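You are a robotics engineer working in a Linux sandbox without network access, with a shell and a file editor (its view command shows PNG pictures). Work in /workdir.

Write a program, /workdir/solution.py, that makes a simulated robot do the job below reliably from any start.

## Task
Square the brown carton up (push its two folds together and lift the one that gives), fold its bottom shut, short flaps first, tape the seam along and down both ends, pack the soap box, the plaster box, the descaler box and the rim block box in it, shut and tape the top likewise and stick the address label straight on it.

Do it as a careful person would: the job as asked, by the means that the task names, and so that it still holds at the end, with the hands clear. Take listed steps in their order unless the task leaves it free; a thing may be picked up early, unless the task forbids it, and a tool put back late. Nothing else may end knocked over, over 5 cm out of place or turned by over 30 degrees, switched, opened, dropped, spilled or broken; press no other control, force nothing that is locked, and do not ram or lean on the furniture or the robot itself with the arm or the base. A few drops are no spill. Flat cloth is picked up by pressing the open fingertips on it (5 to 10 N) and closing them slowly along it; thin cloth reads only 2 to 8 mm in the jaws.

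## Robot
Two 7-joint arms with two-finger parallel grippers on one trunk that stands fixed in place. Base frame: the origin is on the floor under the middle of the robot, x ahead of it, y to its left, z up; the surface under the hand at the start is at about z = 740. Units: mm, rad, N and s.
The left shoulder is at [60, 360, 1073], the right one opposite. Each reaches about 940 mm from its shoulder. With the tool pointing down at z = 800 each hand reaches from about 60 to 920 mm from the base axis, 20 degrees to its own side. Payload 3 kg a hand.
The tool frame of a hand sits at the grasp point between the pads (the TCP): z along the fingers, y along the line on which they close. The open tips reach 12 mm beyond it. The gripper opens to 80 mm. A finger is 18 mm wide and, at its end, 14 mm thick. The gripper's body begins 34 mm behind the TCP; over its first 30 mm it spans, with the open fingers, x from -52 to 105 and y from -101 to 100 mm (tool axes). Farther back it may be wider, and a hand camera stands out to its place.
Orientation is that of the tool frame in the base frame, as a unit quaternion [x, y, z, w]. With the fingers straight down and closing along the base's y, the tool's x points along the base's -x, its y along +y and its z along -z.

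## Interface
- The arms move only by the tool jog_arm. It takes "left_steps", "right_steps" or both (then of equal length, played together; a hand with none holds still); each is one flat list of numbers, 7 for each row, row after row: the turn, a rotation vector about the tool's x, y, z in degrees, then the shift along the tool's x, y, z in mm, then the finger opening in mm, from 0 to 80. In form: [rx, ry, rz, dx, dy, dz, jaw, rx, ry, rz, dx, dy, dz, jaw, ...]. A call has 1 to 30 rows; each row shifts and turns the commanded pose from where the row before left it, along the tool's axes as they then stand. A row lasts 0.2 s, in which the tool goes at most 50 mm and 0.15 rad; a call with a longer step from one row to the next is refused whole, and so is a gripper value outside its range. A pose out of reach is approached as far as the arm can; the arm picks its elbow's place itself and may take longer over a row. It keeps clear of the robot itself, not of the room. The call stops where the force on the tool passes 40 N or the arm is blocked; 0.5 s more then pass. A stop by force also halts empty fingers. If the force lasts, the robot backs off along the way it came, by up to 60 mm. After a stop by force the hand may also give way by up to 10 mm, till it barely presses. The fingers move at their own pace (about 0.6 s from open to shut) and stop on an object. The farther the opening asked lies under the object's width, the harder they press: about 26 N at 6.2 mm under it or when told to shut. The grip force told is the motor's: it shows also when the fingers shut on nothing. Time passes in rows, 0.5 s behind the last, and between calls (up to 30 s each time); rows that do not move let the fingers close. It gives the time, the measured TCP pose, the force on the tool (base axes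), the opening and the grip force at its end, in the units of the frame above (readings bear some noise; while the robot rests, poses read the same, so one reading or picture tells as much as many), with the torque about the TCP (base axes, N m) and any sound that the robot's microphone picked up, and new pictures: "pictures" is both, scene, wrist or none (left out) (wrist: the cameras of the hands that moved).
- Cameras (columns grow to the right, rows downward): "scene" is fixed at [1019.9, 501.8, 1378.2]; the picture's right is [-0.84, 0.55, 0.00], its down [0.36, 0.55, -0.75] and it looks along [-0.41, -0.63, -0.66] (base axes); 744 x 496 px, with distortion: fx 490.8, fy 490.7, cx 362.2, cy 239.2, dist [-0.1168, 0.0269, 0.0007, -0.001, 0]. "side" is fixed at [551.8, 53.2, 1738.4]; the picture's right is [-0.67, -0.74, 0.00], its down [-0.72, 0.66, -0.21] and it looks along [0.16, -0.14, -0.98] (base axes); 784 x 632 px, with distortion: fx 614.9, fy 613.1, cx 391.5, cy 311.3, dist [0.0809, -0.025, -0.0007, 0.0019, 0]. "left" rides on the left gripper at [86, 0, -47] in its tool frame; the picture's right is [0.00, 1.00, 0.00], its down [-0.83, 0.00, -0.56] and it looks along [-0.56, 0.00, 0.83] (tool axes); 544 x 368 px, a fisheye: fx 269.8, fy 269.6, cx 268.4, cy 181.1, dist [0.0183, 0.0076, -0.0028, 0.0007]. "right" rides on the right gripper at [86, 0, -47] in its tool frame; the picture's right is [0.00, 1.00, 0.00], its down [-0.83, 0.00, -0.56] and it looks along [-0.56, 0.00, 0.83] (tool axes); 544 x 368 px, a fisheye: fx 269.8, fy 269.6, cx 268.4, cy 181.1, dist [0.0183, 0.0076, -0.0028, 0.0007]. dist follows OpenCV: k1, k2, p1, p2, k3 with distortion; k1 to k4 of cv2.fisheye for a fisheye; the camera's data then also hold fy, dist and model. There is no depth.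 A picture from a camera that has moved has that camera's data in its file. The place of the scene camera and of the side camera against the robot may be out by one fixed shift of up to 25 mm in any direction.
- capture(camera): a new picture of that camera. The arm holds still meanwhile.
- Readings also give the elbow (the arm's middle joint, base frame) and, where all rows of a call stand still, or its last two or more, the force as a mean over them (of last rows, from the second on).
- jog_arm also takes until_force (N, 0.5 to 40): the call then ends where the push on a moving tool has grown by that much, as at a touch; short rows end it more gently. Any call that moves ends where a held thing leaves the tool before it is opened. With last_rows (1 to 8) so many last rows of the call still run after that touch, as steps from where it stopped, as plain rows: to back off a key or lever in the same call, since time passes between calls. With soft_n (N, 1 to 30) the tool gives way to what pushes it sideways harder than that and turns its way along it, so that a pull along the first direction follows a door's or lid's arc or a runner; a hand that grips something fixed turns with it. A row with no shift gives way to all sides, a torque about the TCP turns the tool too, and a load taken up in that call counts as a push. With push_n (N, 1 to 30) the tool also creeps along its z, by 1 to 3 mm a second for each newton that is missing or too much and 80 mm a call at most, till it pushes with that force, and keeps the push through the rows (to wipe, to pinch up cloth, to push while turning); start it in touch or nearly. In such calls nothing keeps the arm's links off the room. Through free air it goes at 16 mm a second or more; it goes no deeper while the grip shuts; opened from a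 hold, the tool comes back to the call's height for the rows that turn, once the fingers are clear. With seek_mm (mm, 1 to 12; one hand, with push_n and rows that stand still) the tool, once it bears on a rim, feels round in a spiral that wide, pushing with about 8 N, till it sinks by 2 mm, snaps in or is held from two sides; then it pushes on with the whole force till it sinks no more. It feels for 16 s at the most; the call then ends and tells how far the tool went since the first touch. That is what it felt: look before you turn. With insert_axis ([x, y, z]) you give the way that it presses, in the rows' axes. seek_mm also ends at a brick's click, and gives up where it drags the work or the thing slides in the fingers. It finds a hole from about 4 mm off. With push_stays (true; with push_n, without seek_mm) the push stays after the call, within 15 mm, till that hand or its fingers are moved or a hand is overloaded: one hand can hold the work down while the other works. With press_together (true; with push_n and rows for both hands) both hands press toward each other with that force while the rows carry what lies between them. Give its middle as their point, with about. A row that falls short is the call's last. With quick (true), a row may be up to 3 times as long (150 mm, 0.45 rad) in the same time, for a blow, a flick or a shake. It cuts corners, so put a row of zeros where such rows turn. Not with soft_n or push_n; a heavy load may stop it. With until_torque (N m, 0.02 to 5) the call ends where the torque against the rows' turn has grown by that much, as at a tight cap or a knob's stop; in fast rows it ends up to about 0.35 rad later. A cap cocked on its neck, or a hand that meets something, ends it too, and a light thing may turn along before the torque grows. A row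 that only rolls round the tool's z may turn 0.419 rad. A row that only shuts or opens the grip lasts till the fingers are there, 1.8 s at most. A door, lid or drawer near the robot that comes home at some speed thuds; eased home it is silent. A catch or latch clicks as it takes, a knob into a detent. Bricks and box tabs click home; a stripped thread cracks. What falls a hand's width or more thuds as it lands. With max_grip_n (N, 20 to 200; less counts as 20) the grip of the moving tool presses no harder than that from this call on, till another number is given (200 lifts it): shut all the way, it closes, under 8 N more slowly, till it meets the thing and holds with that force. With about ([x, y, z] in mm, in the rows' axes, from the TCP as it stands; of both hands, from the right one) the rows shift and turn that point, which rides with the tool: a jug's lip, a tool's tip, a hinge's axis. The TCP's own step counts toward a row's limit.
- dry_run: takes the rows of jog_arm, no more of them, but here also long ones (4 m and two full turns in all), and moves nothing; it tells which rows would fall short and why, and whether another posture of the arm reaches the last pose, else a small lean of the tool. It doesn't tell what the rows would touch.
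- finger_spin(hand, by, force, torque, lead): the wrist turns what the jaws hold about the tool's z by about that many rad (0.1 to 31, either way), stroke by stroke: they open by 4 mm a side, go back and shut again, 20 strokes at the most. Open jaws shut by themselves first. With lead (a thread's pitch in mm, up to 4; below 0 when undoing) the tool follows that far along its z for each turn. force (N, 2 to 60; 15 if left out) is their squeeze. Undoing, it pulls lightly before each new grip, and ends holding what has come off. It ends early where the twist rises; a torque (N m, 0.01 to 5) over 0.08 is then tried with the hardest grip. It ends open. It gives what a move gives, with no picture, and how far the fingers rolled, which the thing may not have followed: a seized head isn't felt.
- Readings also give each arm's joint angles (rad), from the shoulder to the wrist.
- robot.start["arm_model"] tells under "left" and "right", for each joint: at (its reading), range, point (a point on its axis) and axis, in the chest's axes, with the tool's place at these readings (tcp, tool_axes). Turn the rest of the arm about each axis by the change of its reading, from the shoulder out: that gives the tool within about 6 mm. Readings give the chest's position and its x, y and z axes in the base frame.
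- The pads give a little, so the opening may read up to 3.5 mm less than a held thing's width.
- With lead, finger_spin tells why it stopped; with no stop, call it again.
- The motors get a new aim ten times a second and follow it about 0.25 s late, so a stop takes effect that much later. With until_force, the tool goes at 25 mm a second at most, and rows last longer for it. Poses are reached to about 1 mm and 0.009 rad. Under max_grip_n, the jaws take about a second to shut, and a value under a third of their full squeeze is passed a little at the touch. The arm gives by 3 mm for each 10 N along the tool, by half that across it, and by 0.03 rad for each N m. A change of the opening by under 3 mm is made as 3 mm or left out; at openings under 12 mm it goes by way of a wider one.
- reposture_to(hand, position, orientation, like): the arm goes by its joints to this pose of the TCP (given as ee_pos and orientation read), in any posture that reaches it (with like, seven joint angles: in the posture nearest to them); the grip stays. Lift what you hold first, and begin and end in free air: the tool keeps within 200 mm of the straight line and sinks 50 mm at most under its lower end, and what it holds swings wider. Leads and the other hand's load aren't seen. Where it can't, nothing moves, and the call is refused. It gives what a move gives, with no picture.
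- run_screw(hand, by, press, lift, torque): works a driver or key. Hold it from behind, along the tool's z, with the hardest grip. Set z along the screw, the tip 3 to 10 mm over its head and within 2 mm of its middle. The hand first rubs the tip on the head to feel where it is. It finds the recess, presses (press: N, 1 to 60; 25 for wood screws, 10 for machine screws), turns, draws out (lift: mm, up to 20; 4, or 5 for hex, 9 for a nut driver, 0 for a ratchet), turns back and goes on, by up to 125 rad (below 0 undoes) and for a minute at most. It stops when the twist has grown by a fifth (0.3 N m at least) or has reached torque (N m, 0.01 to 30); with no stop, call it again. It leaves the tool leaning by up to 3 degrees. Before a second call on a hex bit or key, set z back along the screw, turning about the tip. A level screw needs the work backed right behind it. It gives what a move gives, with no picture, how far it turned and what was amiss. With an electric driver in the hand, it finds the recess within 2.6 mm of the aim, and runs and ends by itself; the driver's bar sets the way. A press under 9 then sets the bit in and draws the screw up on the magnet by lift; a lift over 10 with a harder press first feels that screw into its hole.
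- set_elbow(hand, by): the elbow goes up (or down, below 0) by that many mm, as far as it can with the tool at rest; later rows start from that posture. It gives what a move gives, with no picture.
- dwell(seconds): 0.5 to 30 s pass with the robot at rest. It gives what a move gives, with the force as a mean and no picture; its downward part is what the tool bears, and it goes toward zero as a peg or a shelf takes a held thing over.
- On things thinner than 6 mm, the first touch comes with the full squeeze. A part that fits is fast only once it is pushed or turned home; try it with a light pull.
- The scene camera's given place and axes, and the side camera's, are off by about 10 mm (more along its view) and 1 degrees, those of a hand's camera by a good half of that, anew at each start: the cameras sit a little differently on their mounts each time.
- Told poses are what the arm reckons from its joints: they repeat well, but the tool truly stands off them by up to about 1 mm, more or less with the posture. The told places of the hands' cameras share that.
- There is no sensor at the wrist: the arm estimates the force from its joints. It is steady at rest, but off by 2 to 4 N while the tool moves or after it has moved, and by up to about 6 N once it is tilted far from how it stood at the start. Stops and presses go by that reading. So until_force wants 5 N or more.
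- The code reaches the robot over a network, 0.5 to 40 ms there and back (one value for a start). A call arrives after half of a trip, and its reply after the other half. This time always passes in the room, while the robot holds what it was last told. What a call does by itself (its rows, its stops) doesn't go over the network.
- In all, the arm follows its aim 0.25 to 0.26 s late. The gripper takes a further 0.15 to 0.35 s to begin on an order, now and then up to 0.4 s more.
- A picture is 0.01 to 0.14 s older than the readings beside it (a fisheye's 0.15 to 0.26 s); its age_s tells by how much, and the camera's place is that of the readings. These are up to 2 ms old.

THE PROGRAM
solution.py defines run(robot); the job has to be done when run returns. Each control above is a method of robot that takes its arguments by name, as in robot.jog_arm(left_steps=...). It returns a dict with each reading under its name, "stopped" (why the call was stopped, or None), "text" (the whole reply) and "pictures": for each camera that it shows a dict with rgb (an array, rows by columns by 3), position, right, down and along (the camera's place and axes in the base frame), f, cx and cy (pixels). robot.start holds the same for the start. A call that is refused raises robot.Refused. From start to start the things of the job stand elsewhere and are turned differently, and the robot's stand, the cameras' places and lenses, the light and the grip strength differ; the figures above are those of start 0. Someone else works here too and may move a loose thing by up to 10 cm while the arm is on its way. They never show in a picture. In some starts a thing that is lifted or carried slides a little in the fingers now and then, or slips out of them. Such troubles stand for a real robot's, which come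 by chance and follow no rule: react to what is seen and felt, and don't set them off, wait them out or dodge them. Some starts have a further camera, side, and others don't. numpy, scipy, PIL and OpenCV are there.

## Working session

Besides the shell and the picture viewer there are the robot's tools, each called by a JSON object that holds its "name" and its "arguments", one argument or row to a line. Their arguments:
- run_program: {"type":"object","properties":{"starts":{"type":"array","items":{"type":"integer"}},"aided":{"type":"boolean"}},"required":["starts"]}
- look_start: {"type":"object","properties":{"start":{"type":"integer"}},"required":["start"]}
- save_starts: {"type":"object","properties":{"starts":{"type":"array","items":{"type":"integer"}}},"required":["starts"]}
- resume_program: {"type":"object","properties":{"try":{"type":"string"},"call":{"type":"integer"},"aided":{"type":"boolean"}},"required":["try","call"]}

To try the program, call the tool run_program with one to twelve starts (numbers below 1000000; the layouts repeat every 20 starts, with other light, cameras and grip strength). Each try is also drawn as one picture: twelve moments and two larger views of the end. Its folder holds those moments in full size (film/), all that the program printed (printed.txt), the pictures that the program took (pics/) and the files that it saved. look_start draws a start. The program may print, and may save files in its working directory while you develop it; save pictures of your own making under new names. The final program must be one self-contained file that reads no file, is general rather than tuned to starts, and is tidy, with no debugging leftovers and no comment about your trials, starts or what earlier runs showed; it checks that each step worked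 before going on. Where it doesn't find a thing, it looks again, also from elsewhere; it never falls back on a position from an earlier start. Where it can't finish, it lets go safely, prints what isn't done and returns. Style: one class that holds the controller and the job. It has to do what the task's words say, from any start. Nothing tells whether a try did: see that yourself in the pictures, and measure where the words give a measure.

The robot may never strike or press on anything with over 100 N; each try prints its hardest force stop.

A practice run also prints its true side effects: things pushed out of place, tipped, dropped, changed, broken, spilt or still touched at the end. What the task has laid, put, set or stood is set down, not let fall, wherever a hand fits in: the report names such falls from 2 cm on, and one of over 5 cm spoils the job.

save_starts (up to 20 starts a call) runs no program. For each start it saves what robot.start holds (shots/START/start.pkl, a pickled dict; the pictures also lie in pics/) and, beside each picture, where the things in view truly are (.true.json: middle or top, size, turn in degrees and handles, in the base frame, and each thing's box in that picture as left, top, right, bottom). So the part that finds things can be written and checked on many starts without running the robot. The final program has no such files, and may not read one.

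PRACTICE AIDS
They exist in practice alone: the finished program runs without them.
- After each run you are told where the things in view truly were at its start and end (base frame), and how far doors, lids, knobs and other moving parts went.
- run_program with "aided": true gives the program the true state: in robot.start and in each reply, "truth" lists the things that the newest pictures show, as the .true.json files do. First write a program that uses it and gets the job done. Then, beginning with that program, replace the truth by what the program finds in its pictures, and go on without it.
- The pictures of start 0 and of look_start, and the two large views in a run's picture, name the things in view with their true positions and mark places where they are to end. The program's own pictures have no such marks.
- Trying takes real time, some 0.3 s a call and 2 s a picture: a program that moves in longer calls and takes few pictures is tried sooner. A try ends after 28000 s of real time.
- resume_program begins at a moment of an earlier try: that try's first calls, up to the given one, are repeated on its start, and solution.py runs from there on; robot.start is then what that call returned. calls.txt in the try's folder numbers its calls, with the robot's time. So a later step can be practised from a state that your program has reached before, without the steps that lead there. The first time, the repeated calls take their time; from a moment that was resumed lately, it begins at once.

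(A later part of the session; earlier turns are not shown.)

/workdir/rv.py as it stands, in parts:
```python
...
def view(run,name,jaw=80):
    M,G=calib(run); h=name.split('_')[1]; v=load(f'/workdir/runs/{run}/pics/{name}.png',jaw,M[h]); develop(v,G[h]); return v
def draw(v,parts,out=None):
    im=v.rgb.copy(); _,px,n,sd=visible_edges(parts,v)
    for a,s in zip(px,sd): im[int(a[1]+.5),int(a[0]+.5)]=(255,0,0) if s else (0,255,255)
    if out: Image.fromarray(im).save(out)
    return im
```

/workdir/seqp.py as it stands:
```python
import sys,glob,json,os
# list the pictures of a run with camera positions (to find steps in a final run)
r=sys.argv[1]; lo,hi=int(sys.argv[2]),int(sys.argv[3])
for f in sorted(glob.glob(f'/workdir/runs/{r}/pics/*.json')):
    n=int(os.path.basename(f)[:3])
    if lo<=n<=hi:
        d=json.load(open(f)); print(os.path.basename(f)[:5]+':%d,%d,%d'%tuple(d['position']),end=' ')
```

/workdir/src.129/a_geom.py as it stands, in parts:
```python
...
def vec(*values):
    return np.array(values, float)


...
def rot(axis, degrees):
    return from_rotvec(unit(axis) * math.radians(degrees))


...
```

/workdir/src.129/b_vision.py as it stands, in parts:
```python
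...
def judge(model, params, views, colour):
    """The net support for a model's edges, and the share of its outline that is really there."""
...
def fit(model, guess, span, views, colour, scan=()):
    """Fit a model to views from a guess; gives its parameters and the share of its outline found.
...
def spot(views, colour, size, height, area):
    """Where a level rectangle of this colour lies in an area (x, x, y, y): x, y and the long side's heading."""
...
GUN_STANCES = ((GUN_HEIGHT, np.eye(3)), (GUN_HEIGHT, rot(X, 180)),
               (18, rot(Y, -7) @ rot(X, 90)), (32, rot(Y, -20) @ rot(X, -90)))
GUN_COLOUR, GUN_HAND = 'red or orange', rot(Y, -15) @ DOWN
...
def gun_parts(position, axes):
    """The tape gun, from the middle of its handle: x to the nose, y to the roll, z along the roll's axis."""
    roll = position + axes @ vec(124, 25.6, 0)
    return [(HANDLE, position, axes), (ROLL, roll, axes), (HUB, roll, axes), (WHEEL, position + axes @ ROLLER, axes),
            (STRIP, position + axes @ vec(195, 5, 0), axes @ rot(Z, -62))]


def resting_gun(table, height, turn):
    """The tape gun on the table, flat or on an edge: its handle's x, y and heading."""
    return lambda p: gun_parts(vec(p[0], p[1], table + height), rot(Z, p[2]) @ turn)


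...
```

View /workdir/v/a.png

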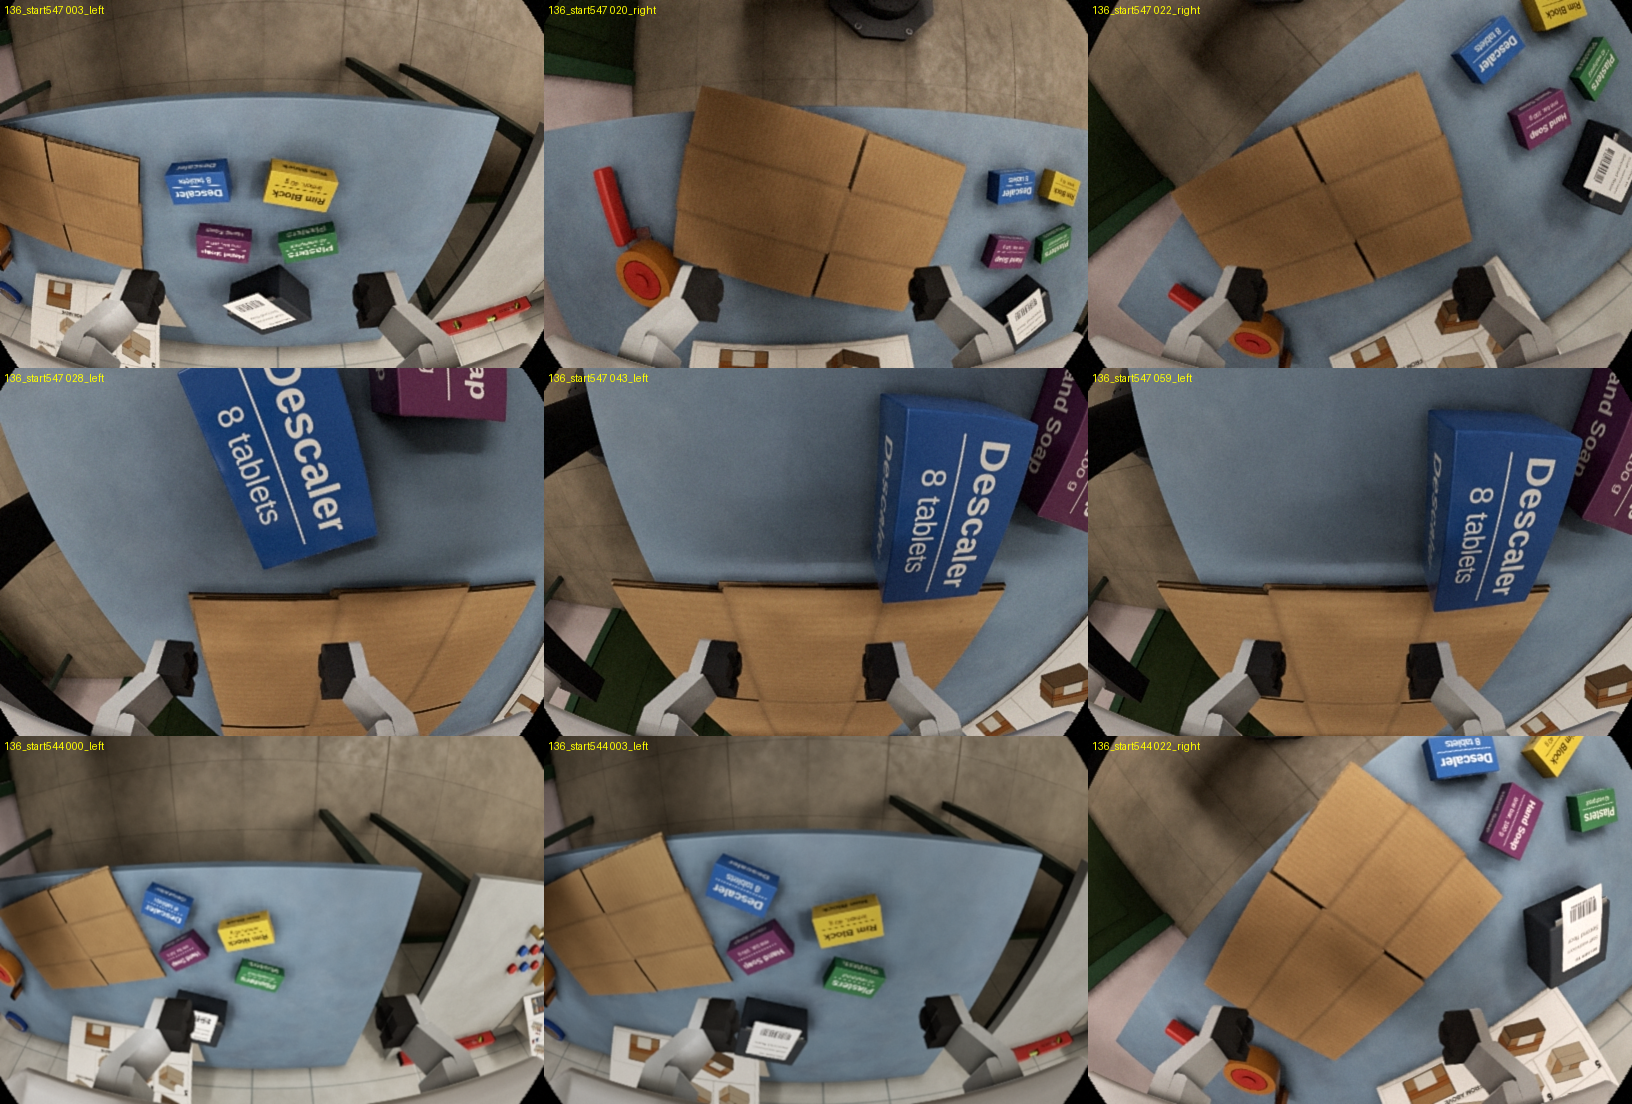

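```bash
cd /workdir && cat src/f_tape.py; cat build.sh; cat ed.py; cat k7.py
```

```text
    # ------------------------------------------------------------ taping

    def find_gun(self):
        """The place and the parts of the tape gun, whichever way up it lies; if need be it is looked for further."""
        views = []
        for places in (((600, -480, 270, -20, -10), (660, -560, 250, 20, -10)),
                       ((740, -440, 360, 15, 5), (720, -620, 300, -30, 15))):
            for x, y, height, yaw, pitch in places:
                self.move(right=looking(x, y, self.table + height, yaw, pitch))
                views += self.look('right')
            found = []
            for (height, turn), back in product(GUN_STANCES, (0, 180)):
                model = resting_gun(self.table, height, turn)
                guess = spot(views, 'red', (128, 24), self.table + height + 11, (520, 1080, -940, -140))
                if guess is not None:
                    place, _ = fit(model, guess - (0, 0, back), (12, 12, 8), views, GUN_COLOUR)
                    found.append((*judge(model, place, views, GUN_COLOUR), place, model(place)))
            _, share, place, parts = max(found, key=lambda entry: entry[0], default=(0, 0, None, None))
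            self.note('gun', [100 * entry[1] for entry in found], *([place, parts[0][2][2]] if found else []))
            if share > 0.4:
                return place, parts
        raise RuntimeError('the tape gun is not to be seen')

    def relay_gun(self, pinch, facing):
        """Lift the gun by its butt until it hangs with its top facing this way, turn it and lay it down properly."""
        def laying(angle):
            butt = nose + 297 * (cos(angle) * Z - sin(angle) * ahead) + GUN_HEIGHT * sin(angle) * Z
            return butt, rot(np.cross(ahead, Z), min(45, 0.7 * (90 - angle))) @ hands[-1]

        nose, ahead, (x, y, _) = vec(780, -480, self.table), rot(Z, 60) @ X, -pinch[1][:, 0]
        yaws = np.linspace(math.degrees(math.atan2(y, x)), 60 - 180 * (facing @ pinch[1][:, 0] > 0), 4)
        hands = [rot(Z, yaw) @ DOWN for yaw in yaws]
        self.move(right=moved(pinch, 200 * Z))
        self.let_down('right', moved(pinch, 45 * Z))
        self.trim('right')
        self.let_down('right', pinch)
        try:
            if not self.shut('right', 23, 200):
                raise RuntimeError('the butt of the tape gun is not between the fingers')
            self.move(right=[(pinch[0] + 60 * Z,), ((3 * pinch[0] + nose) / 4 + 210 * Z,)]
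                      + [(nose + 330 * Z, axes) for axes in hands] + [moved(laying(0), 30 * Z)], step=15, turn=5)
            self.move(right=[laying(angle) for angle in range(10, 91, 10)], step=12)
        finally:
            self.wait('right', 3, 60)
        self.move(right=moved(self.aim['right'], 200 * Z))

    def ready_gun(self):
        """The place of the tape gun; one that has fallen is first tipped flat, drawn nearer or turned as it needs."""
        around = standing_model(self.rim, self.lower_flaps)(self.carton) + [(TABLE, (self.table - 20) * Z, np.eye(3))]
        for _ in range(5):
            place, parts = self.find_gun()
            (_, handle, axes), (_, roll, _) = parts[:2]
            upright = axes[2, 2] > 0.5 and abs(wrap(place[2])) < 100
            if upright and arm_room('right', self.over_gun(place, 0), around) > 5:
                return place
            pinches = ((handle - 52 * axes[:, 0], rot(Z, yaw) @ rot(X, side) @ rot(Y, lean) @ DOWN, 60)
                       for side, lean in product((0, -15, 15), (0, -15, 15, -30, 30))
                       for yaw in sorted(wrap(place[2] + vec(0, 180)), key=abs) if -160 < yaw < 140)
            if abs(axes[2, 2]) < 0.5:
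                way, top = -axes[:, 2], roll + 53.5 * Z
                self.stroke('right', [top + 17 * way], tipping(way, top[2] - self.table), around, 9)
            elif pinch := next((pose for pose in pinches if arm_room('right', pose, around + parts) > 5), None):
                self.relay_gun(pinch, axes[2, 2] * axes[:, 0])
            else:
                shifts = [vec(-20, min(-480 - roll[1], 0), 0), vec(720, -600, roll[2]) - roll]
                self.stroke('right', [roll + vec(-15, 0, 24)], shifts, around, 13)
            self.rest('right')
        raise RuntimeError('the tape gun does not come to lie ready')

    def holding_gun(self, position, axes, jaw=0):
        """The right hand's pose that has the tape gun here."""
        offset, turn = self.gun_hold
        return position - axes @ turn.T @ offset, axes @ turn.T, jaw

    def over_gun(self, place, up, jaw=0):
        return self.holding_gun(vec(*place[:2], self.table + GUN_HEIGHT + up), rot(Z, place[2]), jaw)

    def take_gun(self):
        """Take the tape gun by its handle, leaning so that its butt comes to rest under the camera."""
        self.gun_hold = GUN_HAND.T @ -GUN_GRASP, GUN_HAND.T
        place = self.ready_gun()
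        self.move(right=self.over_gun(place, 75, 60))
        self.trim('right')
        close, share = fit(resting_gun(self.table, *GUN_STANCES[0]), place, (8, 8, 3), self.look('right'), GUN_COLOUR)
        _, aside, turned = (close - place) @ rot(Z, place[2])
        if share < 0.5 or math.hypot(aside, turned) > 6:
            raise RuntimeError('the tape gun is no longer there')
        self.move(right=[self.over_gun(place, 45, 44), self.over_gun(place, 0, 44)], step=15, max_grip_n=200)
        if self.gun_place is None:
            self.gun_place = place
        if not self.shut('right', 23, 200):
            raise RuntimeError('the tape gun is not between the fingers')
        self.move(right=self.over_gun(place, 50), step=15)
        gun_truth(self)

    def raising_gun(self):
        """Poses that turn the gun from lying flat to the way it works, low over the free end of the table."""
        _, along, left = self.place()
        flat, start = rot(Z, self.gun_place[2]), self.gun_place[:2]
        twist = to_rotvec(flat.T @ frame(-left, cos(55) * along - sin(55) * Z))
        poses = []
        for part in np.linspace(0, 1, 6):
            axes = flat @ from_rotvec(part * twist)
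            height = self.table + 50 - edge_points(gun_parts(0 * Z, axes))[:, 2].min()
            poses.append(self.holding_gun(vec(*start + part * ((650, -570) - start), height), axes))
        return poses

    def rolling(self, x, z, tilt, side=0):
        """The right hand's pose that has the gun's roller here on the carton, its handle raised by tilt."""
        centre, along, left = self.place()
        axes = frame(-left, cos(tilt) * along - sin(tilt) * Z)
        return self.holding_gun(centre + x * along + side * left + z * Z - axes @ ROLLER, axes)

    def roller(self):
        """Where the gun's roller is: along the carton, to its left and over its rim."""
        (position, axes, _), (offset, turn) = self.pose('right'), self.gun_hold
        return (position + axes @ (offset + turn @ ROLLER) - self.place()[0]) @ rot(Z, self.carton[2])

    def roll(self, *path, step=4):
        """Take the roller through these places, and tell what was heard meanwhile."""
        self.heard = []
        self.move(right=[self.rolling(*point) for point in path], step=step, turn=3 if step < 10 else 5)
        return ' '.join(self.heard)

    def measure_gun(self):
        """Hold the gun over the seam and see from the near end how it lies in the fingers."""
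        def held(p):
            axes = tool_axes @ turn @ from_rotvec(np.radians(p[3:]))
            return position + axes @ (turn.T @ offset + p[:3]), axes

        centre, along, left = self.place()
        self.move(right=self.raising_gun(), step=25, turn=5)
        self.roll((110, 110, 55, -130), (140, 95, 80), step=35)
        self.move((centre - 110 * along + 190 * Z, rot(left, -50) @ frame(-Z, -along), 80))
        views = self.look('left')
        (position, tool_axes, _), (offset, turn) = self.pose('right'), self.gun_hold
        found, share = fit(lambda p: gun_parts(*held(p)), np.zeros(6), (12, 1, 6, 1, 7, 2), views, GUN_COLOUR)
        if share < 0.5:
            raise RuntimeError('the tape gun is not in the hand as it should be')
        origin, axes = held(found)
        self.gun_hold = tool_axes.T @ (origin - position), tool_axes.T @ axes
        self.gun_width = self.pose('right')[2]
        gun_truth(self)
        return views

    def gape(self):
        """How far the left finger tips stand over where shut flaps would be."""
        position, axes, _ = self.pose('left')
        return (position + axes @ vec(9, 0, TIP))[2] - self.rim - 2.2

    def bear_down(self, idle):
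        """Press the left fingers on the flaps until these are shut and the carton cannot slide."""
        for _ in range(3):
            force = self.force('left')[2] - idle
            deeper = max(1.3 * self.gape(), (22 - force) / 2)
            if deeper < 1 or force > 27:
                return
            self.move(moved(self.aim['left'], -min(deeper, 6) * Z), step=3)

    def hold_flaps(self, views):
        """Press both long flaps shut with a left finger on each, and so drag the carton in reach of the gun."""
        def pose(shift, up, jaw, lean=15):
            centre, along, left = self.place()
            return touching(centre - 70 * along + shift * left + up * Z, rot(left, -lean) @ frame(-Z, -along), jaw, 9)

        self.move(pose(0, 130, 80))
        self.trim('left')
        self.locate(views + self.look('left'), 12, (12, 0, 12, 0))
        idle = self.force('left')[2]

        # The fingers go straight down as far as the lower flap, since one finger alone would shove the carton aside.
        self.move([pose(*point) for point in riding_flaps(WIDTH / 2, [self.carton[[4, 6]].max()] * 2, -3)], step=8)
        self.bear_down(idle)
        self.note('gape', self.gape())
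        if self.gape() > 6:
            raise RuntimeError('the long flaps do not shut')
        self.carton[4:] = 90
        way = self.misplacement()[0]
        way = way * (abs(way) > 12) * self.place()[1]
        self.move(moved(self.aim['left'], way), step=3)
        self.carton[:2] += way[:2] / 2
        self.locate(self.look('left'), 8 + norm(way) / 2, (3, 0, 3, 0), 0.2)
        position, axes, jaw = self.aim['left']
        tips, tilted = position + axes @ vec(9, 0, TIP), rot(axes[:, 1], -15) @ axes
        self.move(touching(tips, tilted, jaw, 9), turn=3)

    def sag(self):
        """How far the gun's nose has sunk and swung out with its handle held low, which levers the jaws apart."""
        return 9 * max(self.pose('right')[2] - self.gun_width, 0)

    def tap_wall(self, end, heights, tilt):
        """Tap the roller on an end wall at these heights, each time just deep enough to pull tape off the roll.

        Slow or deep pressing would only make the gun give way in the fingers, or slide the carton.
        Tells how deep the last tap went.
        """
        depth = 126
        for z in heights:
            for x in range(depth + 3, max(depth - 15, 104), -3):
                sag = self.sag() * (end < 0)
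                out, on = ((end * reach + sag, z + sag, tilt) for reach in (156, x))
                self.roll(out, step=10)
                if 'rip' in self.roll(on, out, step=49):
                    depth = x
                    break
            self.note('tap', end * x, z, sag, self.pose('right')[2], *self.heard)
        return x

    def start_tape(self):
        self.roll((160, 60, 90), (160, -44, 100), step=25)
        self.trim('right')
        self.tap_wall(1, (-44, -29, -10), 98)

    def end_tape(self):
        """Take the tape down the near wall, and tilt the blade into it."""
        self.roll((-135, 25, 40), (-156, 25, 34), step=10)
        depth = min(self.tap_wall(-1, (-8, -25, -40), 27), 122)
        x, z = self.sag() - vec(depth, 36)
        self.roll((x - 18, z, 27), (x, z, 27))
        for tilt in (35, 45, 55):
            if 'snap' in self.roll((x, z, tilt)):
                break
        self.roll((-160, -40, 50), (-190, -20, 55), step=8)

    def feel_top(self, x, tilt):
        """Let the roller down on the seam, and allow for how far the gun has crept out of the fingers."""
        self.roll((150, 45, 90), (x, 45, tilt), step=10)
        idle = self.force('right')[2]
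        self.move(right=self.rolling(x, 0, tilt), step=2, until_force=8)
        self.wait('right', 2)
        pressing = self.force('right')[2] - idle
        creep = self.pose('right')[0][2] + pressing / 2.5 - self.rolling(x, BOARD + 12, tilt)[0][2]
        self.note('creep', creep, pressing)
        offset, turn = self.gun_hold
        self.gun_hold = offset + creep * turn[:, 0], turn

    def tape_seam(self):
        """Lay tape up the far end, along the seam and down the near end, and cut it."""
        def holder(x, y, up):
            return touching(centre + x * along + y * left + up * Z, rot(along, -45) @ frame(-Z, left), 80, 9)

        self.hold_flaps(self.measure_gun())
        centre, along, left = self.place()
        self.start_tape()
        self.feel_top(107, 80)
        self.roll((107, 9, 80), (-5, 8, 80), step=6)

        # The flaps are held by tape now, so the left hand makes way and only keeps the carton still.
        self.move(moved(self.aim['left'], 25 * Z), step=5)
        self.move([moved(self.aim['left'], 35 * Z - 40 * along + 30 * left),
                   (centre - 120 * along + 170 * left + 90 * Z, rot(along, -30) @ frame(-Z, left - along), 80),
                   holder(-30, 80, 45), holder(-30, 48, 15)])
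        self.trim('left')
        idle = self.force('left')[2]
        self.move(holder(-30, 48, -5), step=3)
        self.bear_down(idle)
        self.roll((-60, 4, 62), (-112, -2, 46), (-124, 0, 44), step=6)
        self.end_tape()
        self.taped = True
        self.move(moved(self.aim['left'], 80 * Z))
        gun_truth(self)

    def return_gun(self):
        place, (x, side, _) = self.gun_place, self.roller()
        if side > -150:
            self.roll((1.05 * x, 95, 75, side - 30), (np.clip(x, -120, 100), 110, 80, -200), step=25)
        if self.aim['right'][1][2, 2] > -0.5:
            self.move(right=self.raising_gun()[::-1], step=25, turn=5)
        self.move(right=[self.over_gun(place, 50), self.over_gun(place, 25)], step=25, turn=5)
        self.move(right=self.over_gun(place, 0), step=4)
        self.wait('right', 3, 44)
        self.gun_place = None
        self.move(right=self.over_gun(place, 150, 44), step=25)
        self.rest(*HANDS)

    def bare_length(self, views):
        """How much of the tape's way, along the seam and down both ends, has the hue of the card beside it."""
        centre, along, left = self.place()
        ways = [(end * along, centre + end * (LENGTH / 2 + BOARD) * along - np.outer(range(12, 48, 2), Z))
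                for end in (1, -1)] + [(Z, centre + BOARD * Z + np.outer(range(-108, 109, 2), along))]
        across = np.outer((-14, -10, -6, 6, 10, 14, -52, -46, -40, 40, 46, 52), left)
        bare = 0
        for normal, points in ways:
            contrast = np.zeros(len(points))
            for view in views:
                pixels = project(view, points[:, None] + across)
                hues = lookup(view.colours, pixels)[..., :2]
                change = np.linalg.norm(np.median(hues[:, :6], axis=1) - np.median(hues[:, 6:], axis=1), axis=1)
                shown = lookup(view.free, pixels).all(axis=1) & ((view.origin - points) @ normal > 0)
                contrast = np.maximum(contrast, shown * change)
            self.note('contrast', 100 * contrast[::1 if len(points) < 30 else 8])
            bare += 2 * int((contrast < 0.07).sum())
        return bare

    def check_tape(self):
        centre, along, left = self.place()
        self.move((centre - 150 * along + 20 * left + 90 * Z, rot(left, -10) @ frame(-Z, -along), 80))
        views = self.look('left')
        self.rest('left')
        self.locate(views, 20, (0, 0, 0, 0), 0.2)
        centre, along, left = self.place()
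        beside = centre + 60 * along - 200 * left + 150 * Z, frame(-Z, -left), 80
        beyond = centre + 150 * along - 50 * left + 80 * Z, rot(along, 20) @ frame(-Z, along - 0.6 * left), 80
        self.move(right=[beside, beyond])
        views += self.look('right')
        self.move(right=beside)
        self.rest('right')
        self.locate(views, 15, (0, 0, 0, 0))
        self.taped = self.bare_length(views) <= 4
        if not self.taped:
            raise RuntimeError('the tape does not cover the seam and both ends')

    def tape(self):
        if not self.taped:
            self.straighten()
            self.take_gun()
            self.tape_seam()
            self.return_gun()
        self.check_tape()

    def tidy_gun(self):
        """Put the tape gun back in its place if it slipped from the fingers on its way there."""
        if self.gun_place is not None:
            self.take_gun()
            self.return_gun()

    # ------------------------------------------------------------ turning the carton over

    def quarter_turn(self, start, heading, end, last_heading, leans):
        """Take the carton between the hands at start, tip it away from the robot and set it down at end."""
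        def clamp(point, axes, depth):
            along, left, _ = axes.T
            return [touching(point + side * (88.5 - depth) * left,
                             frame(sin(lean) * along - side * cos(lean) * left, -along), 50, 9 if lean else 0)
                    for side, lean in zip((1, -1), leans)]

        def carried(part):
            point = start + part * (end - start)
            point[2] = self.table + 16 + (vec(start[2], end[2]) - self.table) @ (cos(90 * part), sin(90 * part))
            return clamp(point, rot(Z, heading + part * (last_heading - heading)) @ rot(Y, 90 * part), 5)

        first, last = rot(Z, heading), rot(Z, last_heading) @ rot(Y, 90)
        if self.aim['left'][1][2, 2] < -0.9:
            self.move_both([clamp(start + 120 * Z, first, -70), clamp(start + 20 * Z, first, -30)], step=25)
        self.move(*clamp(start, first, -12), step=25)
        self.trim(*HANDS)
        self.move(*clamp(start, first, 5), step=3)
        self.note('clamp', (self.force('left') - self.force('right')) @ first[:, 1])
        if (self.force('left') - self.force('right')) @ first[:, 1] < 8:
            raise RuntimeError('the carton is not between the hands')
        self.move_both([carried(part) for part in np.linspace(0, 1, 10)], step=20, turn=6)
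        self.move(*clamp(end, last, 5), step=4)
        self.move(*clamp(end, last, -25), step=6)

    def turn_over(self):
        """Stand the carton on its taped bottom, by two quarter turns."""
        centre, along, _ = self.place()
        table = self.table
        self.quarter_turn(vec(*centre[:2], table + 143) - 50 * along, self.carton[2], vec(645, -165, table + 173.5), 0,
                          (20, 0))
        goal, heading = vec(636, -146, table + 85), -19
        self.quarter_turn(vec(606.5, -165, table + 150), 0, goal + 26.5 * rot(Z, heading) @ X, heading, (20, 10))
        out = rot(Z, heading) @ Y
        self.move(moved(self.aim['left'], 35 * out + 180 * Z), moved(self.aim['right'], -35 * out + 180 * Z))
        self.rim, self.lower_flaps = table + HEIGHT + 1, 90
        self.carton = vec(*goal[:2], heading, 90, 0, 0, 0, 0)
        self.rest(*HANDS)
        self.review()
        if self.carton[4:].max() > 25:
            raise RuntimeError('the carton does not stand open')
#!/bin/bash
# build.sh final | build.sh [end=N] [from=TRY_startS:STEP] [side=1] [extra=file]
cd /workdir; cat src/*.py > solution.py
[ "$1" = final ] && sed -i -E "/self\.note\(|gun_truth\(/d" solution.py
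[ "$1" = final ] || python3 - "$@" <<'EOP'
import sys,pickle
D=dict(a.split('=') for a in sys.argv[1:]); out={k:int(v) for k,v in D.items() if k in('end','side','tries')}
if 'from' in D:
    t,s=D['from'].split(':'); st=pickle.load(open(f'runs/{t}/states.pkl','rb'))[int(s)]; out['state']=pickle.dumps(st); print('resume',t,'call',st[1])
open('solution.py','a').write(open('dev.py').read()+f'\nDEV={out!r}\n'+(open(D['extra']).read() if 'extra' in D else ''))
EOP
python3 -c "import ast;ast.parse(open('solution.py').read())"
import glob
def _one(a):
    hits=[(p,s) for p in sorted(glob.glob('/workdir/src/*.py')) for s in [open(p).read()] for _ in range(s.count(a))]
    assert len(hits)==1,(len(hits),a); return hits[0]
def sub(*args):
    a,b=args[-2:]; p,s=_one(a); open(p,'w').write(s.replace(a,b))
def between(*args):
    a,b,new=args[-3:]; p,s=_one(a); i=s.index(a); j=s.index(b,i) if b else len(s); open(p,'w').write(s[:i]+new+s[j:])
from rv import *
import sys
def find(views,table=740):
    found=[]
    for (height, turn), back in product(GUN_STANCES, (0, 180)):
        model = resting_gun(table, height, turn)
        guess = spot(views, 'red', (128, 24), table + height + 11, (520, 1080, -940, -140))
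        if guess is not None:
            place, _ = fit(model, guess - (0, 0, back), (12, 12, 8), views, GUN_COLOUR)
            found.append((*judge(model, place, views, GUN_COLOUR), place, model(place)))
            print(height,back,np.round(found[-1][:2],2),place)
    return max(found,key=lambda e:e[0])
if __name__=='__main__':
    vs=[view(sys.argv[1],n+'_right') for n in sys.argv[2:]]
    b=find(vs)
    Image.fromarray(np.hstack([cv2.resize(draw(v,b[3]),None,fx=1.5,fy=1.5,interpolation=0) for v in vs[-2:]])).save('v/a.png')
```

```bash
cd /workdir && python3 seqp.py 136_start541 600 800; echo; python3 k7.py 136_start541 636 638 640 642; cat runs/136_start541/printed.txt | cut -c1-120
```

```text
601_r:529,-453,1071 603_r:588,-585,1052 605_r:653,-462,1140 607_r:637,-572,1065 614_l:498,61,1090 614_r:499,-390,1089 619_r:528,-453,1072 621_r:588,-585,1052 623_r:654,-463,1140 625_r:638,-572,1064 632_l:498,60,1090 632_r:499,-390,1089 636_r:528,-453,1072 638_r:587,-585,1052 640_r:653,-462,1140 642_r:636,-572,1063 
29 0 [-67.76   0.28] [ 984.41 -384.27   82.64]
29 180 [-367.78    0.08] [ 984.98 -385.41 -100.8 ]
29 0 [-152.27    0.16] [ 981.27 -403.27   76.04]
29 180 [-132.38    0.25] [ 983.39 -390.75  -96.89]
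18 0 [-149.89    0.13] [ 997.95 -375.11   83.64]
18 180 [-292.85    0.13] [ 991.38 -402.47 -108.89]
32 0 [-134.65    0.15] [ 982.87 -386.83   94.5 ]
32 180 [-118.32    0.24] [ 990.55 -394.6  -108.74]
Trouble: the tape does not cover the seam and both ends
Trouble: stopped in row 11 (right hand): the held thing left the tool; the commanded pose is now the measured one
Trouble: stopped in row 27 (right hand): the held thing left the tool; the commanded pose is now the measured one
Trouble: the tape gun is not to be seen
Trouble: the tape gun is not to be seen
Trouble: the tape gun is not to be seen
Trouble: the tape gun is not to be seen
Not done: tape the top, put the tape gun back, peel the label, stick the label on
```

View /workdir/v/a.png

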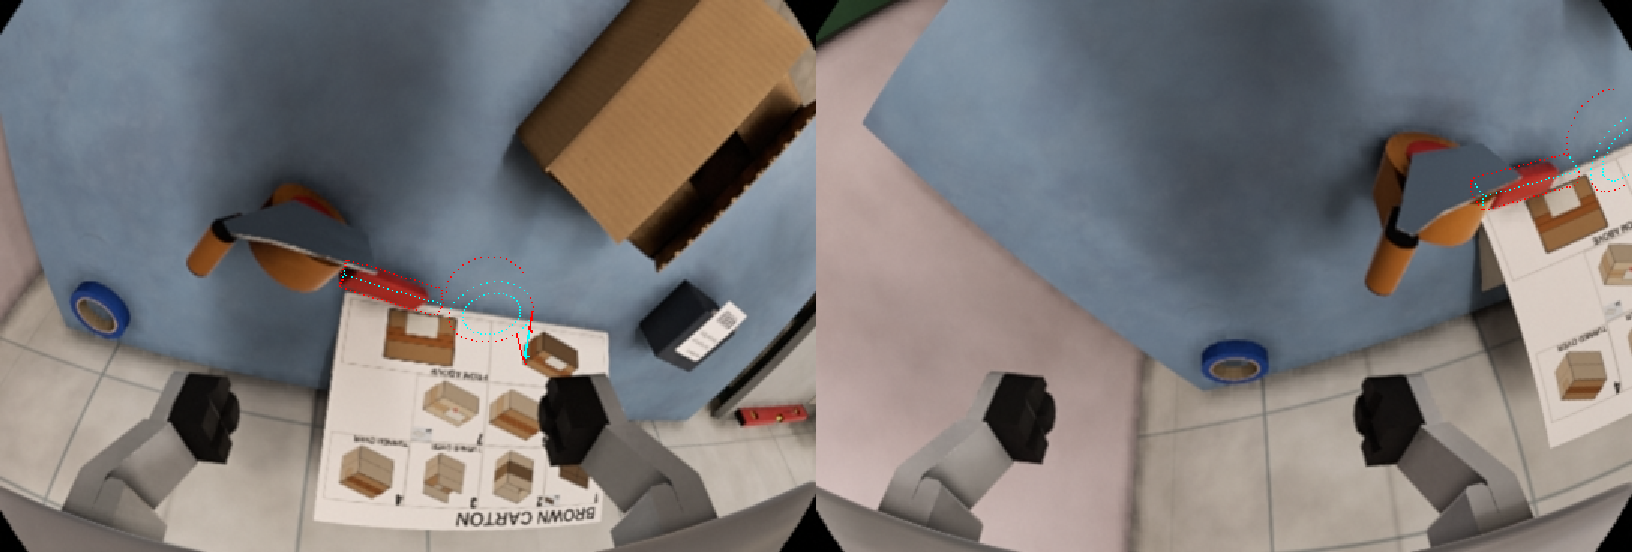

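```bash
cd /workdir && cat > k8.py <<'E'
from rv import *
import sys,time
vs=[view('136_start541',n+'_right') for n in ('636','638','640','642')]
table=740
for (h,turn) in GUN_STANCES[2:]:
  model=resting_gun(table,h,turn)
  g=spot(vs,'red',(128,24),table+h+11,(520,1080,-940,-140)); print(h,g)
  for span in ((12,12,8),(25,25,20),(35,35,30)):
    t=time.time(); p,_=fit(model,g-(0,0,180),span,vs,GUN_COLOUR); print(span,p,judge(model,p,vs,GUN_COLOUR),time.time()-t)
def m6(p): return gun_parts(vec(p[0],p[1],table+32+p[3]), rot(Z,p[2])@rot(Y,-20+p[4])@rot(X,-90+p[5]))
best=None
for hd in (-100,-110,-120,-130):
  for r in (-20,0,20):
    p,_=fit(m6,(985,-395,hd,0,0,r),(25,25,12,8,8,15),vs,GUN_COLOUR); j=judge(m6,p,vs,GUN_COLOUR); print(p,np.round(j,2))
    if best is None or j[0]>best[0]: best=(j[0],p)
Image.fromarray(np.hstack([cv2.resize(draw(v,m6(best[1])),None,fx=1.5,fy=1.5,interpolation=0) for v in vs[-2:]])).save('v/a.png')
E
python3 k8.py
```

```text
18 [ 996. -392.   84.]
(12, 12, 8) [ 991.38 -402.47 -108.89] (np.float64(-292.85361368408763), np.float64(0.12535612535612536)) 0.2969973087310791
(25, 25, 20) [ 997.59 -409.17  -86.87] (np.float64(-293.5188879738031), np.float64(0.09667194928684628)) 0.21299433708190918
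(35, 35, 30) [ 979.8  -399.02 -123.4 ] (np.float64(-249.2608178438612), np.float64(0.17)) 0.27302026748657227
32 [ 980. -400.   84.]
(12, 12, 8) [ 990.55 -394.6  -108.74] (np.float64(-118.31672280597274), np.float64(0.23713235294117646)) 0.21177363395690918
(25, 25, 20) [ 981.94 -390.66 -120.03] (np.float64(255.8878324223864), np.float64(0.6810699588477366)) 0.2467818260192871
(35, 35, 30) [ 982.09 -390.81 -120.1 ] (np.float64(256.9546727360786), np.float64(0.6887966804979253)) 0.25434017181396484
[ 985.38 -395.54 -115.46   -3.48   -0.71  -15.51] [44.66  0.44]
[ 983.74 -387.68 -116.71   -1.87    2.56   -2.79] [132.07   0.52]
[ 983.32 -388.53 -117.47   -1.48    1.93   -2.2 ] [150.65   0.56]
[ 981.04 -392.45 -121.17   -0.02   -1.37    1.42] [255.82   0.7 ]
[ 981.35 -392.5  -121.16   -0.55   -1.43    1.24] [252.18   0.68]
[ 981.96 -392.42 -121.08   -1.05   -1.28    1.08] [255.98   0.69]
[ 981.01 -392.46 -121.16    0.11   -1.34    1.42] [256.18   0.7 ]
[ 980.51 -392.38 -121.14    0.78   -1.22    1.36] [267.06   0.69]
[ 980.56 -392.31 -121.13    0.52   -1.33    1.41] [255.49   0.7 ]
[ 982.39 -392.21 -120.93   -1.62   -1.26    0.78] [257.71   0.69]
[ 981.36 -392.42 -121.18   -0.14   -1.31    1.3 ] [256.22   0.7 ]
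[ 980.4  -392.43 -121.18    0.86   -1.28    1.47] [267.09   0.69]
```

View /workdir/v/a.png

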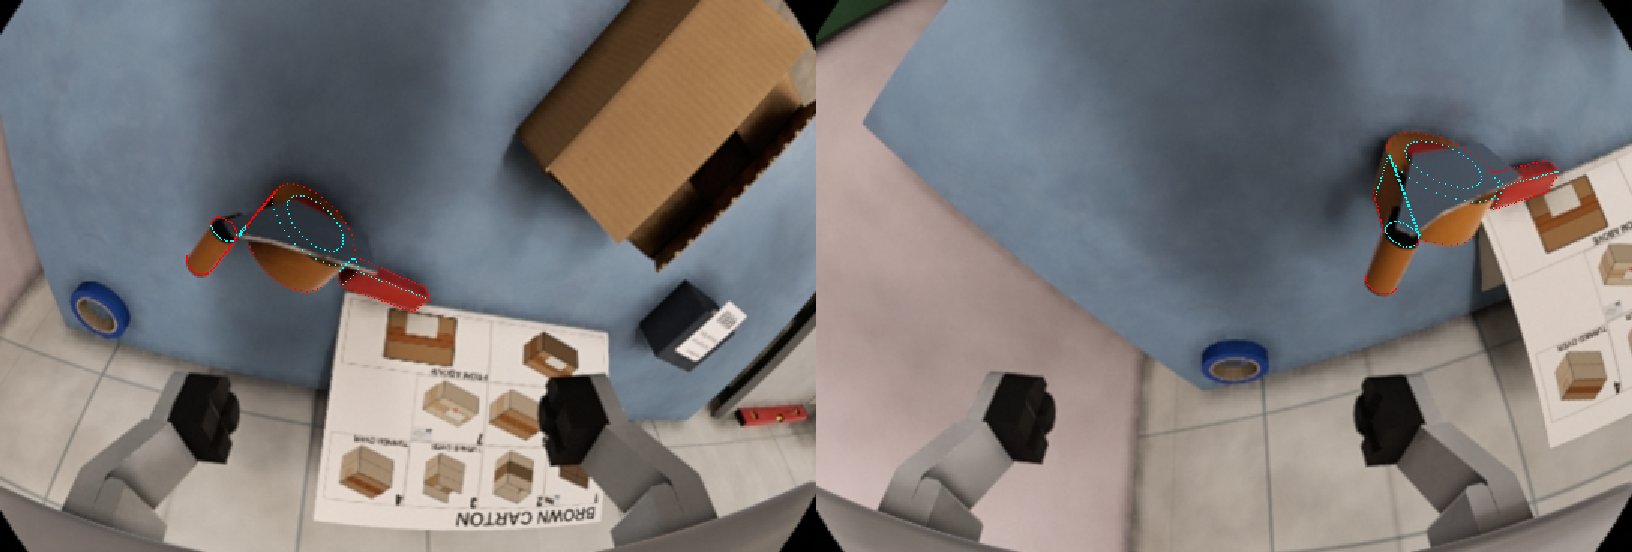

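```bash
cd /workdir && cat mkstate.py dev.py; wc -l runs/136_start541/calls.txt; tail -75 runs/136_start541/calls.txt | tr '\n' ';' | sed 's/ s jog_arm//g'
```

```text
# mkstate.py RUN step call x y heading rim lower : fake a dev state for a final run
from rv import *
import sys
run=sys.argv[1]; step,call=map(int,sys.argv[2:4]); x,y,h,rim,lower=map(float,sys.argv[4:9]); flaps=[float(v) for v in sys.argv[9:13]] or [90]*4
M,G=calib(run); p=f'runs/{run}/states.pkl'; S=pickle.load(open(p,'rb')) if os.path.exists(p) else {}
S[step]=(step,call,dict(mount=M,ground=G,rim=rim,lower_flaps=lower,carton=vec(x,y,h,90,*flaps)))
pickle.dump(S,open(p,'wb'))


# ======================= development harness (not part of the final file)
import sys, pickle, traceback
from PIL import Image, ImageDraw
LOG = open('log.txt', 'w'); TRUTH = {}; NOW = {'n': 0, 'k': 0}
def log(*a): print(*a, file=LOG, flush=True)
def fm(v, n=0): return ','.join(f'{x:.{n}f}' for x in np.ravel(v))
def caller():
    f = sys._getframe(2)
    while f.f_code.co_name in ('play', 'move', 'move_both', '<genexpr>', '<listcomp>', 'wait', 'look', 'call', 'fit'): f = f.f_back
    return f'{f.f_code.co_name}:{f.f_lineno}'
def truth_line():
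    T = {n: t for n, (t, k) in TRUTH.items() if k >= NOW['n'] - 1}
    k = lambda n: n[0].replace('b', 'k') + {'wall': 'W', 'bottom': 'B', 'top': 'T'}[n.split()[1]]
    s = ' '.join(sorted((f"{k(n)}{a['now']:.0f}" for n, a in T.items() if 'now' in a), key=lambda x: x[1] + x[0]))
    if 'carton' in T:
        c = T['carton']; s += f" fw={fm(c['centre'])}/{c['yaw']:.0f}/{c['tilt']}"
        if 'back wall' in T: s += ' c=' + fm((vec(*c['centre']) + T['back wall']['centre'])[:2] / 2, 1)
    return s
class Proxy:
    def __init__(s, robot): s.r = robot; s.start = robot.start; s.Refused = robot.Refused; s.job = None
    def __getattr__(s, name):
        def call(**k):
            r = getattr(s.r, name)(**k); NOW['n'] += 1
            if k.get('pictures') and DEV.get('side') and s.start.get('truth') is not None:
                r['truth'] = (r.get('truth') or []) + (s.r.capture(camera='side' if 'side' in s.start['pictures'] else 'scene').get('truth') or []); NOW['n'] += 1
            for t in r.get('truth') or []: TRUTH[t['name'].replace('brown carton ', '').replace('brown ', '')] = (t, NOW['n'])
            if 'clock' not in r or 'left_ee_pos' not in r: return r
            t = f"[{NOW['n']}] {r['clock']:.0f}s {caller()}" + (' STOP:' + r['stopped'][:110] if r['stopped'] else '')
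            for h in HANDS:
                if h + '_steps' in k or k.get('hand') == h:
                    t += f" |{h[0]} {fm(r[h + '_ee_pos'])} F{fm(r[h + '_ft_force'])} w{r[h + '_gripper_width']:.0f} q{fm(r[h + '_joint angles'], 1)}"
            extra = [l for l in r['text'].split('\n') if l and not l.startswith(('clock', 'left_', 'right_', 'left joints', 'right joints', 'chest', 'truth', 'stops so far', 'stopped'))]
            log(t + (' ! ' + ' | '.join(extra)[:200] if extra else '') + ' TR ' + truth_line())
            return r
        return call
real_fit = fit
def fit(model, guess, span, views, colour, scan=()):
    p, q = real_fit(model, guess, span, views, colour, scan); NOW['k'] += 1
    if not caller().startswith(('review', 'find_gun')): log(f"  FIT{NOW['k']} {caller()} {colour} {fm(p, 1)} q{q:.2f} from {fm(guess)}", *[f"{n}={fm(t['centre'])}/{t['yaw']}" for n, (t, k) in TRUTH.items() if k >= NOW['n'] - 1 and n in {'blue': ['descaler box'], 'green': ['plaster box'], 'yellow': ['rim block box'], 'purple': ['soap box'], 'red or orange': ['red tape gun'], 'white': ['address label']}.get(colour, [])], 'TR ' + truth_line() if colour == 'brown' else '')
    for i, v in enumerate(views[-3:] if sys._getframe(1).f_code.co_name not in ('review', '<listcomp>', 'find_gun') else []):
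        im = Image.fromarray(v.rgb); d = ImageDraw.Draw(im); _, px, n, sd = visible_edges(model(p), v)
        for a, s in zip(px, sd): d.point(tuple(a + .5), fill=(255, 0, 0) if s else (0, 255, 255))
        im.save(f"fit{NOW['k']:03d}_{i}.png")
    pickle.dump((guess, span, colour, [{k: x for k, x in vars(v).items() if k not in ('colours', 'edges', 'tints')} | {'ground': (log_colours(v) - v.colours)[0, 0]} for v in views]), open(f"fit{NOW['k']:03d}.pkl", 'wb'))
    return p, q
CartonJob.note = lambda s, *a: log('  NOTE', *[x if isinstance(x, str) else fm(x, 1) for x in a])
def gun_truth(job):
    if not DEV.get("side"): return
    for t in job.robot.r.capture(camera='scene').get('truth') or []:
        if t['name'] == 'red tape gun':
            p, R, _ = job.pose('right'); c, h = R.T @ (vec(*t['centre']) - p), R.T @ (vec(*t['handles'][0]) - p)
            log('  NOTE gun in tool: centre', fm(c, 1), 'handle', fm(h, 1), 'pitch', fm(math.degrees(math.atan2(c[2] - h[2], h[0] - c[0])), 1), 'yaw', t['yaw'], 'tilt', t['tilt'])
    NOW['n'] += 1
def run(robot):
    job = CartonJob(Proxy(robot)); states = {}; first = 0
    if 'state' in DEV:
        first, NOW['n'], state = pickle.loads(DEV['state']); vars(job).update(state); job.reply = robot.start
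    for i, (name, step, tries) in list(enumerate(job.steps()))[first:DEV.get('end', 99)]:
        log('==', i, name)
        try:
            if not job.attempt(step, min(tries, DEV.get('tries', 9))): raise RuntimeError('gave up')
        except Exception as e:
            log('FAILED', traceback.format_exc()[-700:] if not isinstance(e, RuntimeError) else e)
            break
        states[i + 1] = (i + 1, NOW['n'], pickle.loads(pickle.dumps({k: v for k, v in vars(job).items() if k not in ('robot', 'reply')})))
        pickle.dump(states, open('states.pkl', 'wb')); log('== done; resume step', i + 1, 'at call', NOW['n'])
    if 'after' in globals(): after(job)
    job.robot.capture(camera='scene')
588 runs/136_start541/calls.txt
514 1065.2;515 1071.0;516 1072.1;517 1074.2;518 1074.9;519 1078.4;520 1080.6 s reposture_to;521 1083.2;522 1084.0;523 1089.3;524 1091.4 s reposture_to;525 1092.6;526 1093.3;527 1095.1;528 1095.9;529 1099.1;530 1100.5;531 1102.5;532 1103.2;533 1106.1;534 1107.2;535 1107.9;536 1109.7;537 1111.8 s reposture_to;538 1113.7;539 1114.4;540 1119.8;541 1121.8 s reposture_to;542 1123.0;543 1123.8;544 1125.7;545 1126.4;546 1128.8;547 1129.6;548 1131.5;549 1132.2;550 1135.1;551 1136.2;552 1137.0;553 1139.4;554 1142.1 s reposture_to;555 1144.0;556 1144.7;557 1149.9;558 1151.7 s reposture_to;559 1152.9;560 1153.6;561 1155.4;562 1156.1;563 1158.8;564 1159.5;565 1161.5;566 1162.2;567 1164.8;568 1166.0;569 1166.7;570 1169.2;571 1171.6 s reposture_to;572 1173.6;573 1174.3;574 1179.6;575 1181.2 s reposture_to;576 1182.5;577 1183.2;578 1185.2;579 1185.9;580 1188.3;581 1189.0;582 1191.0;583 1191.7;584 1194.5;585 1195.7;586 1196.4;587 1198.1;588 1199.7 s reposture_to;
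```

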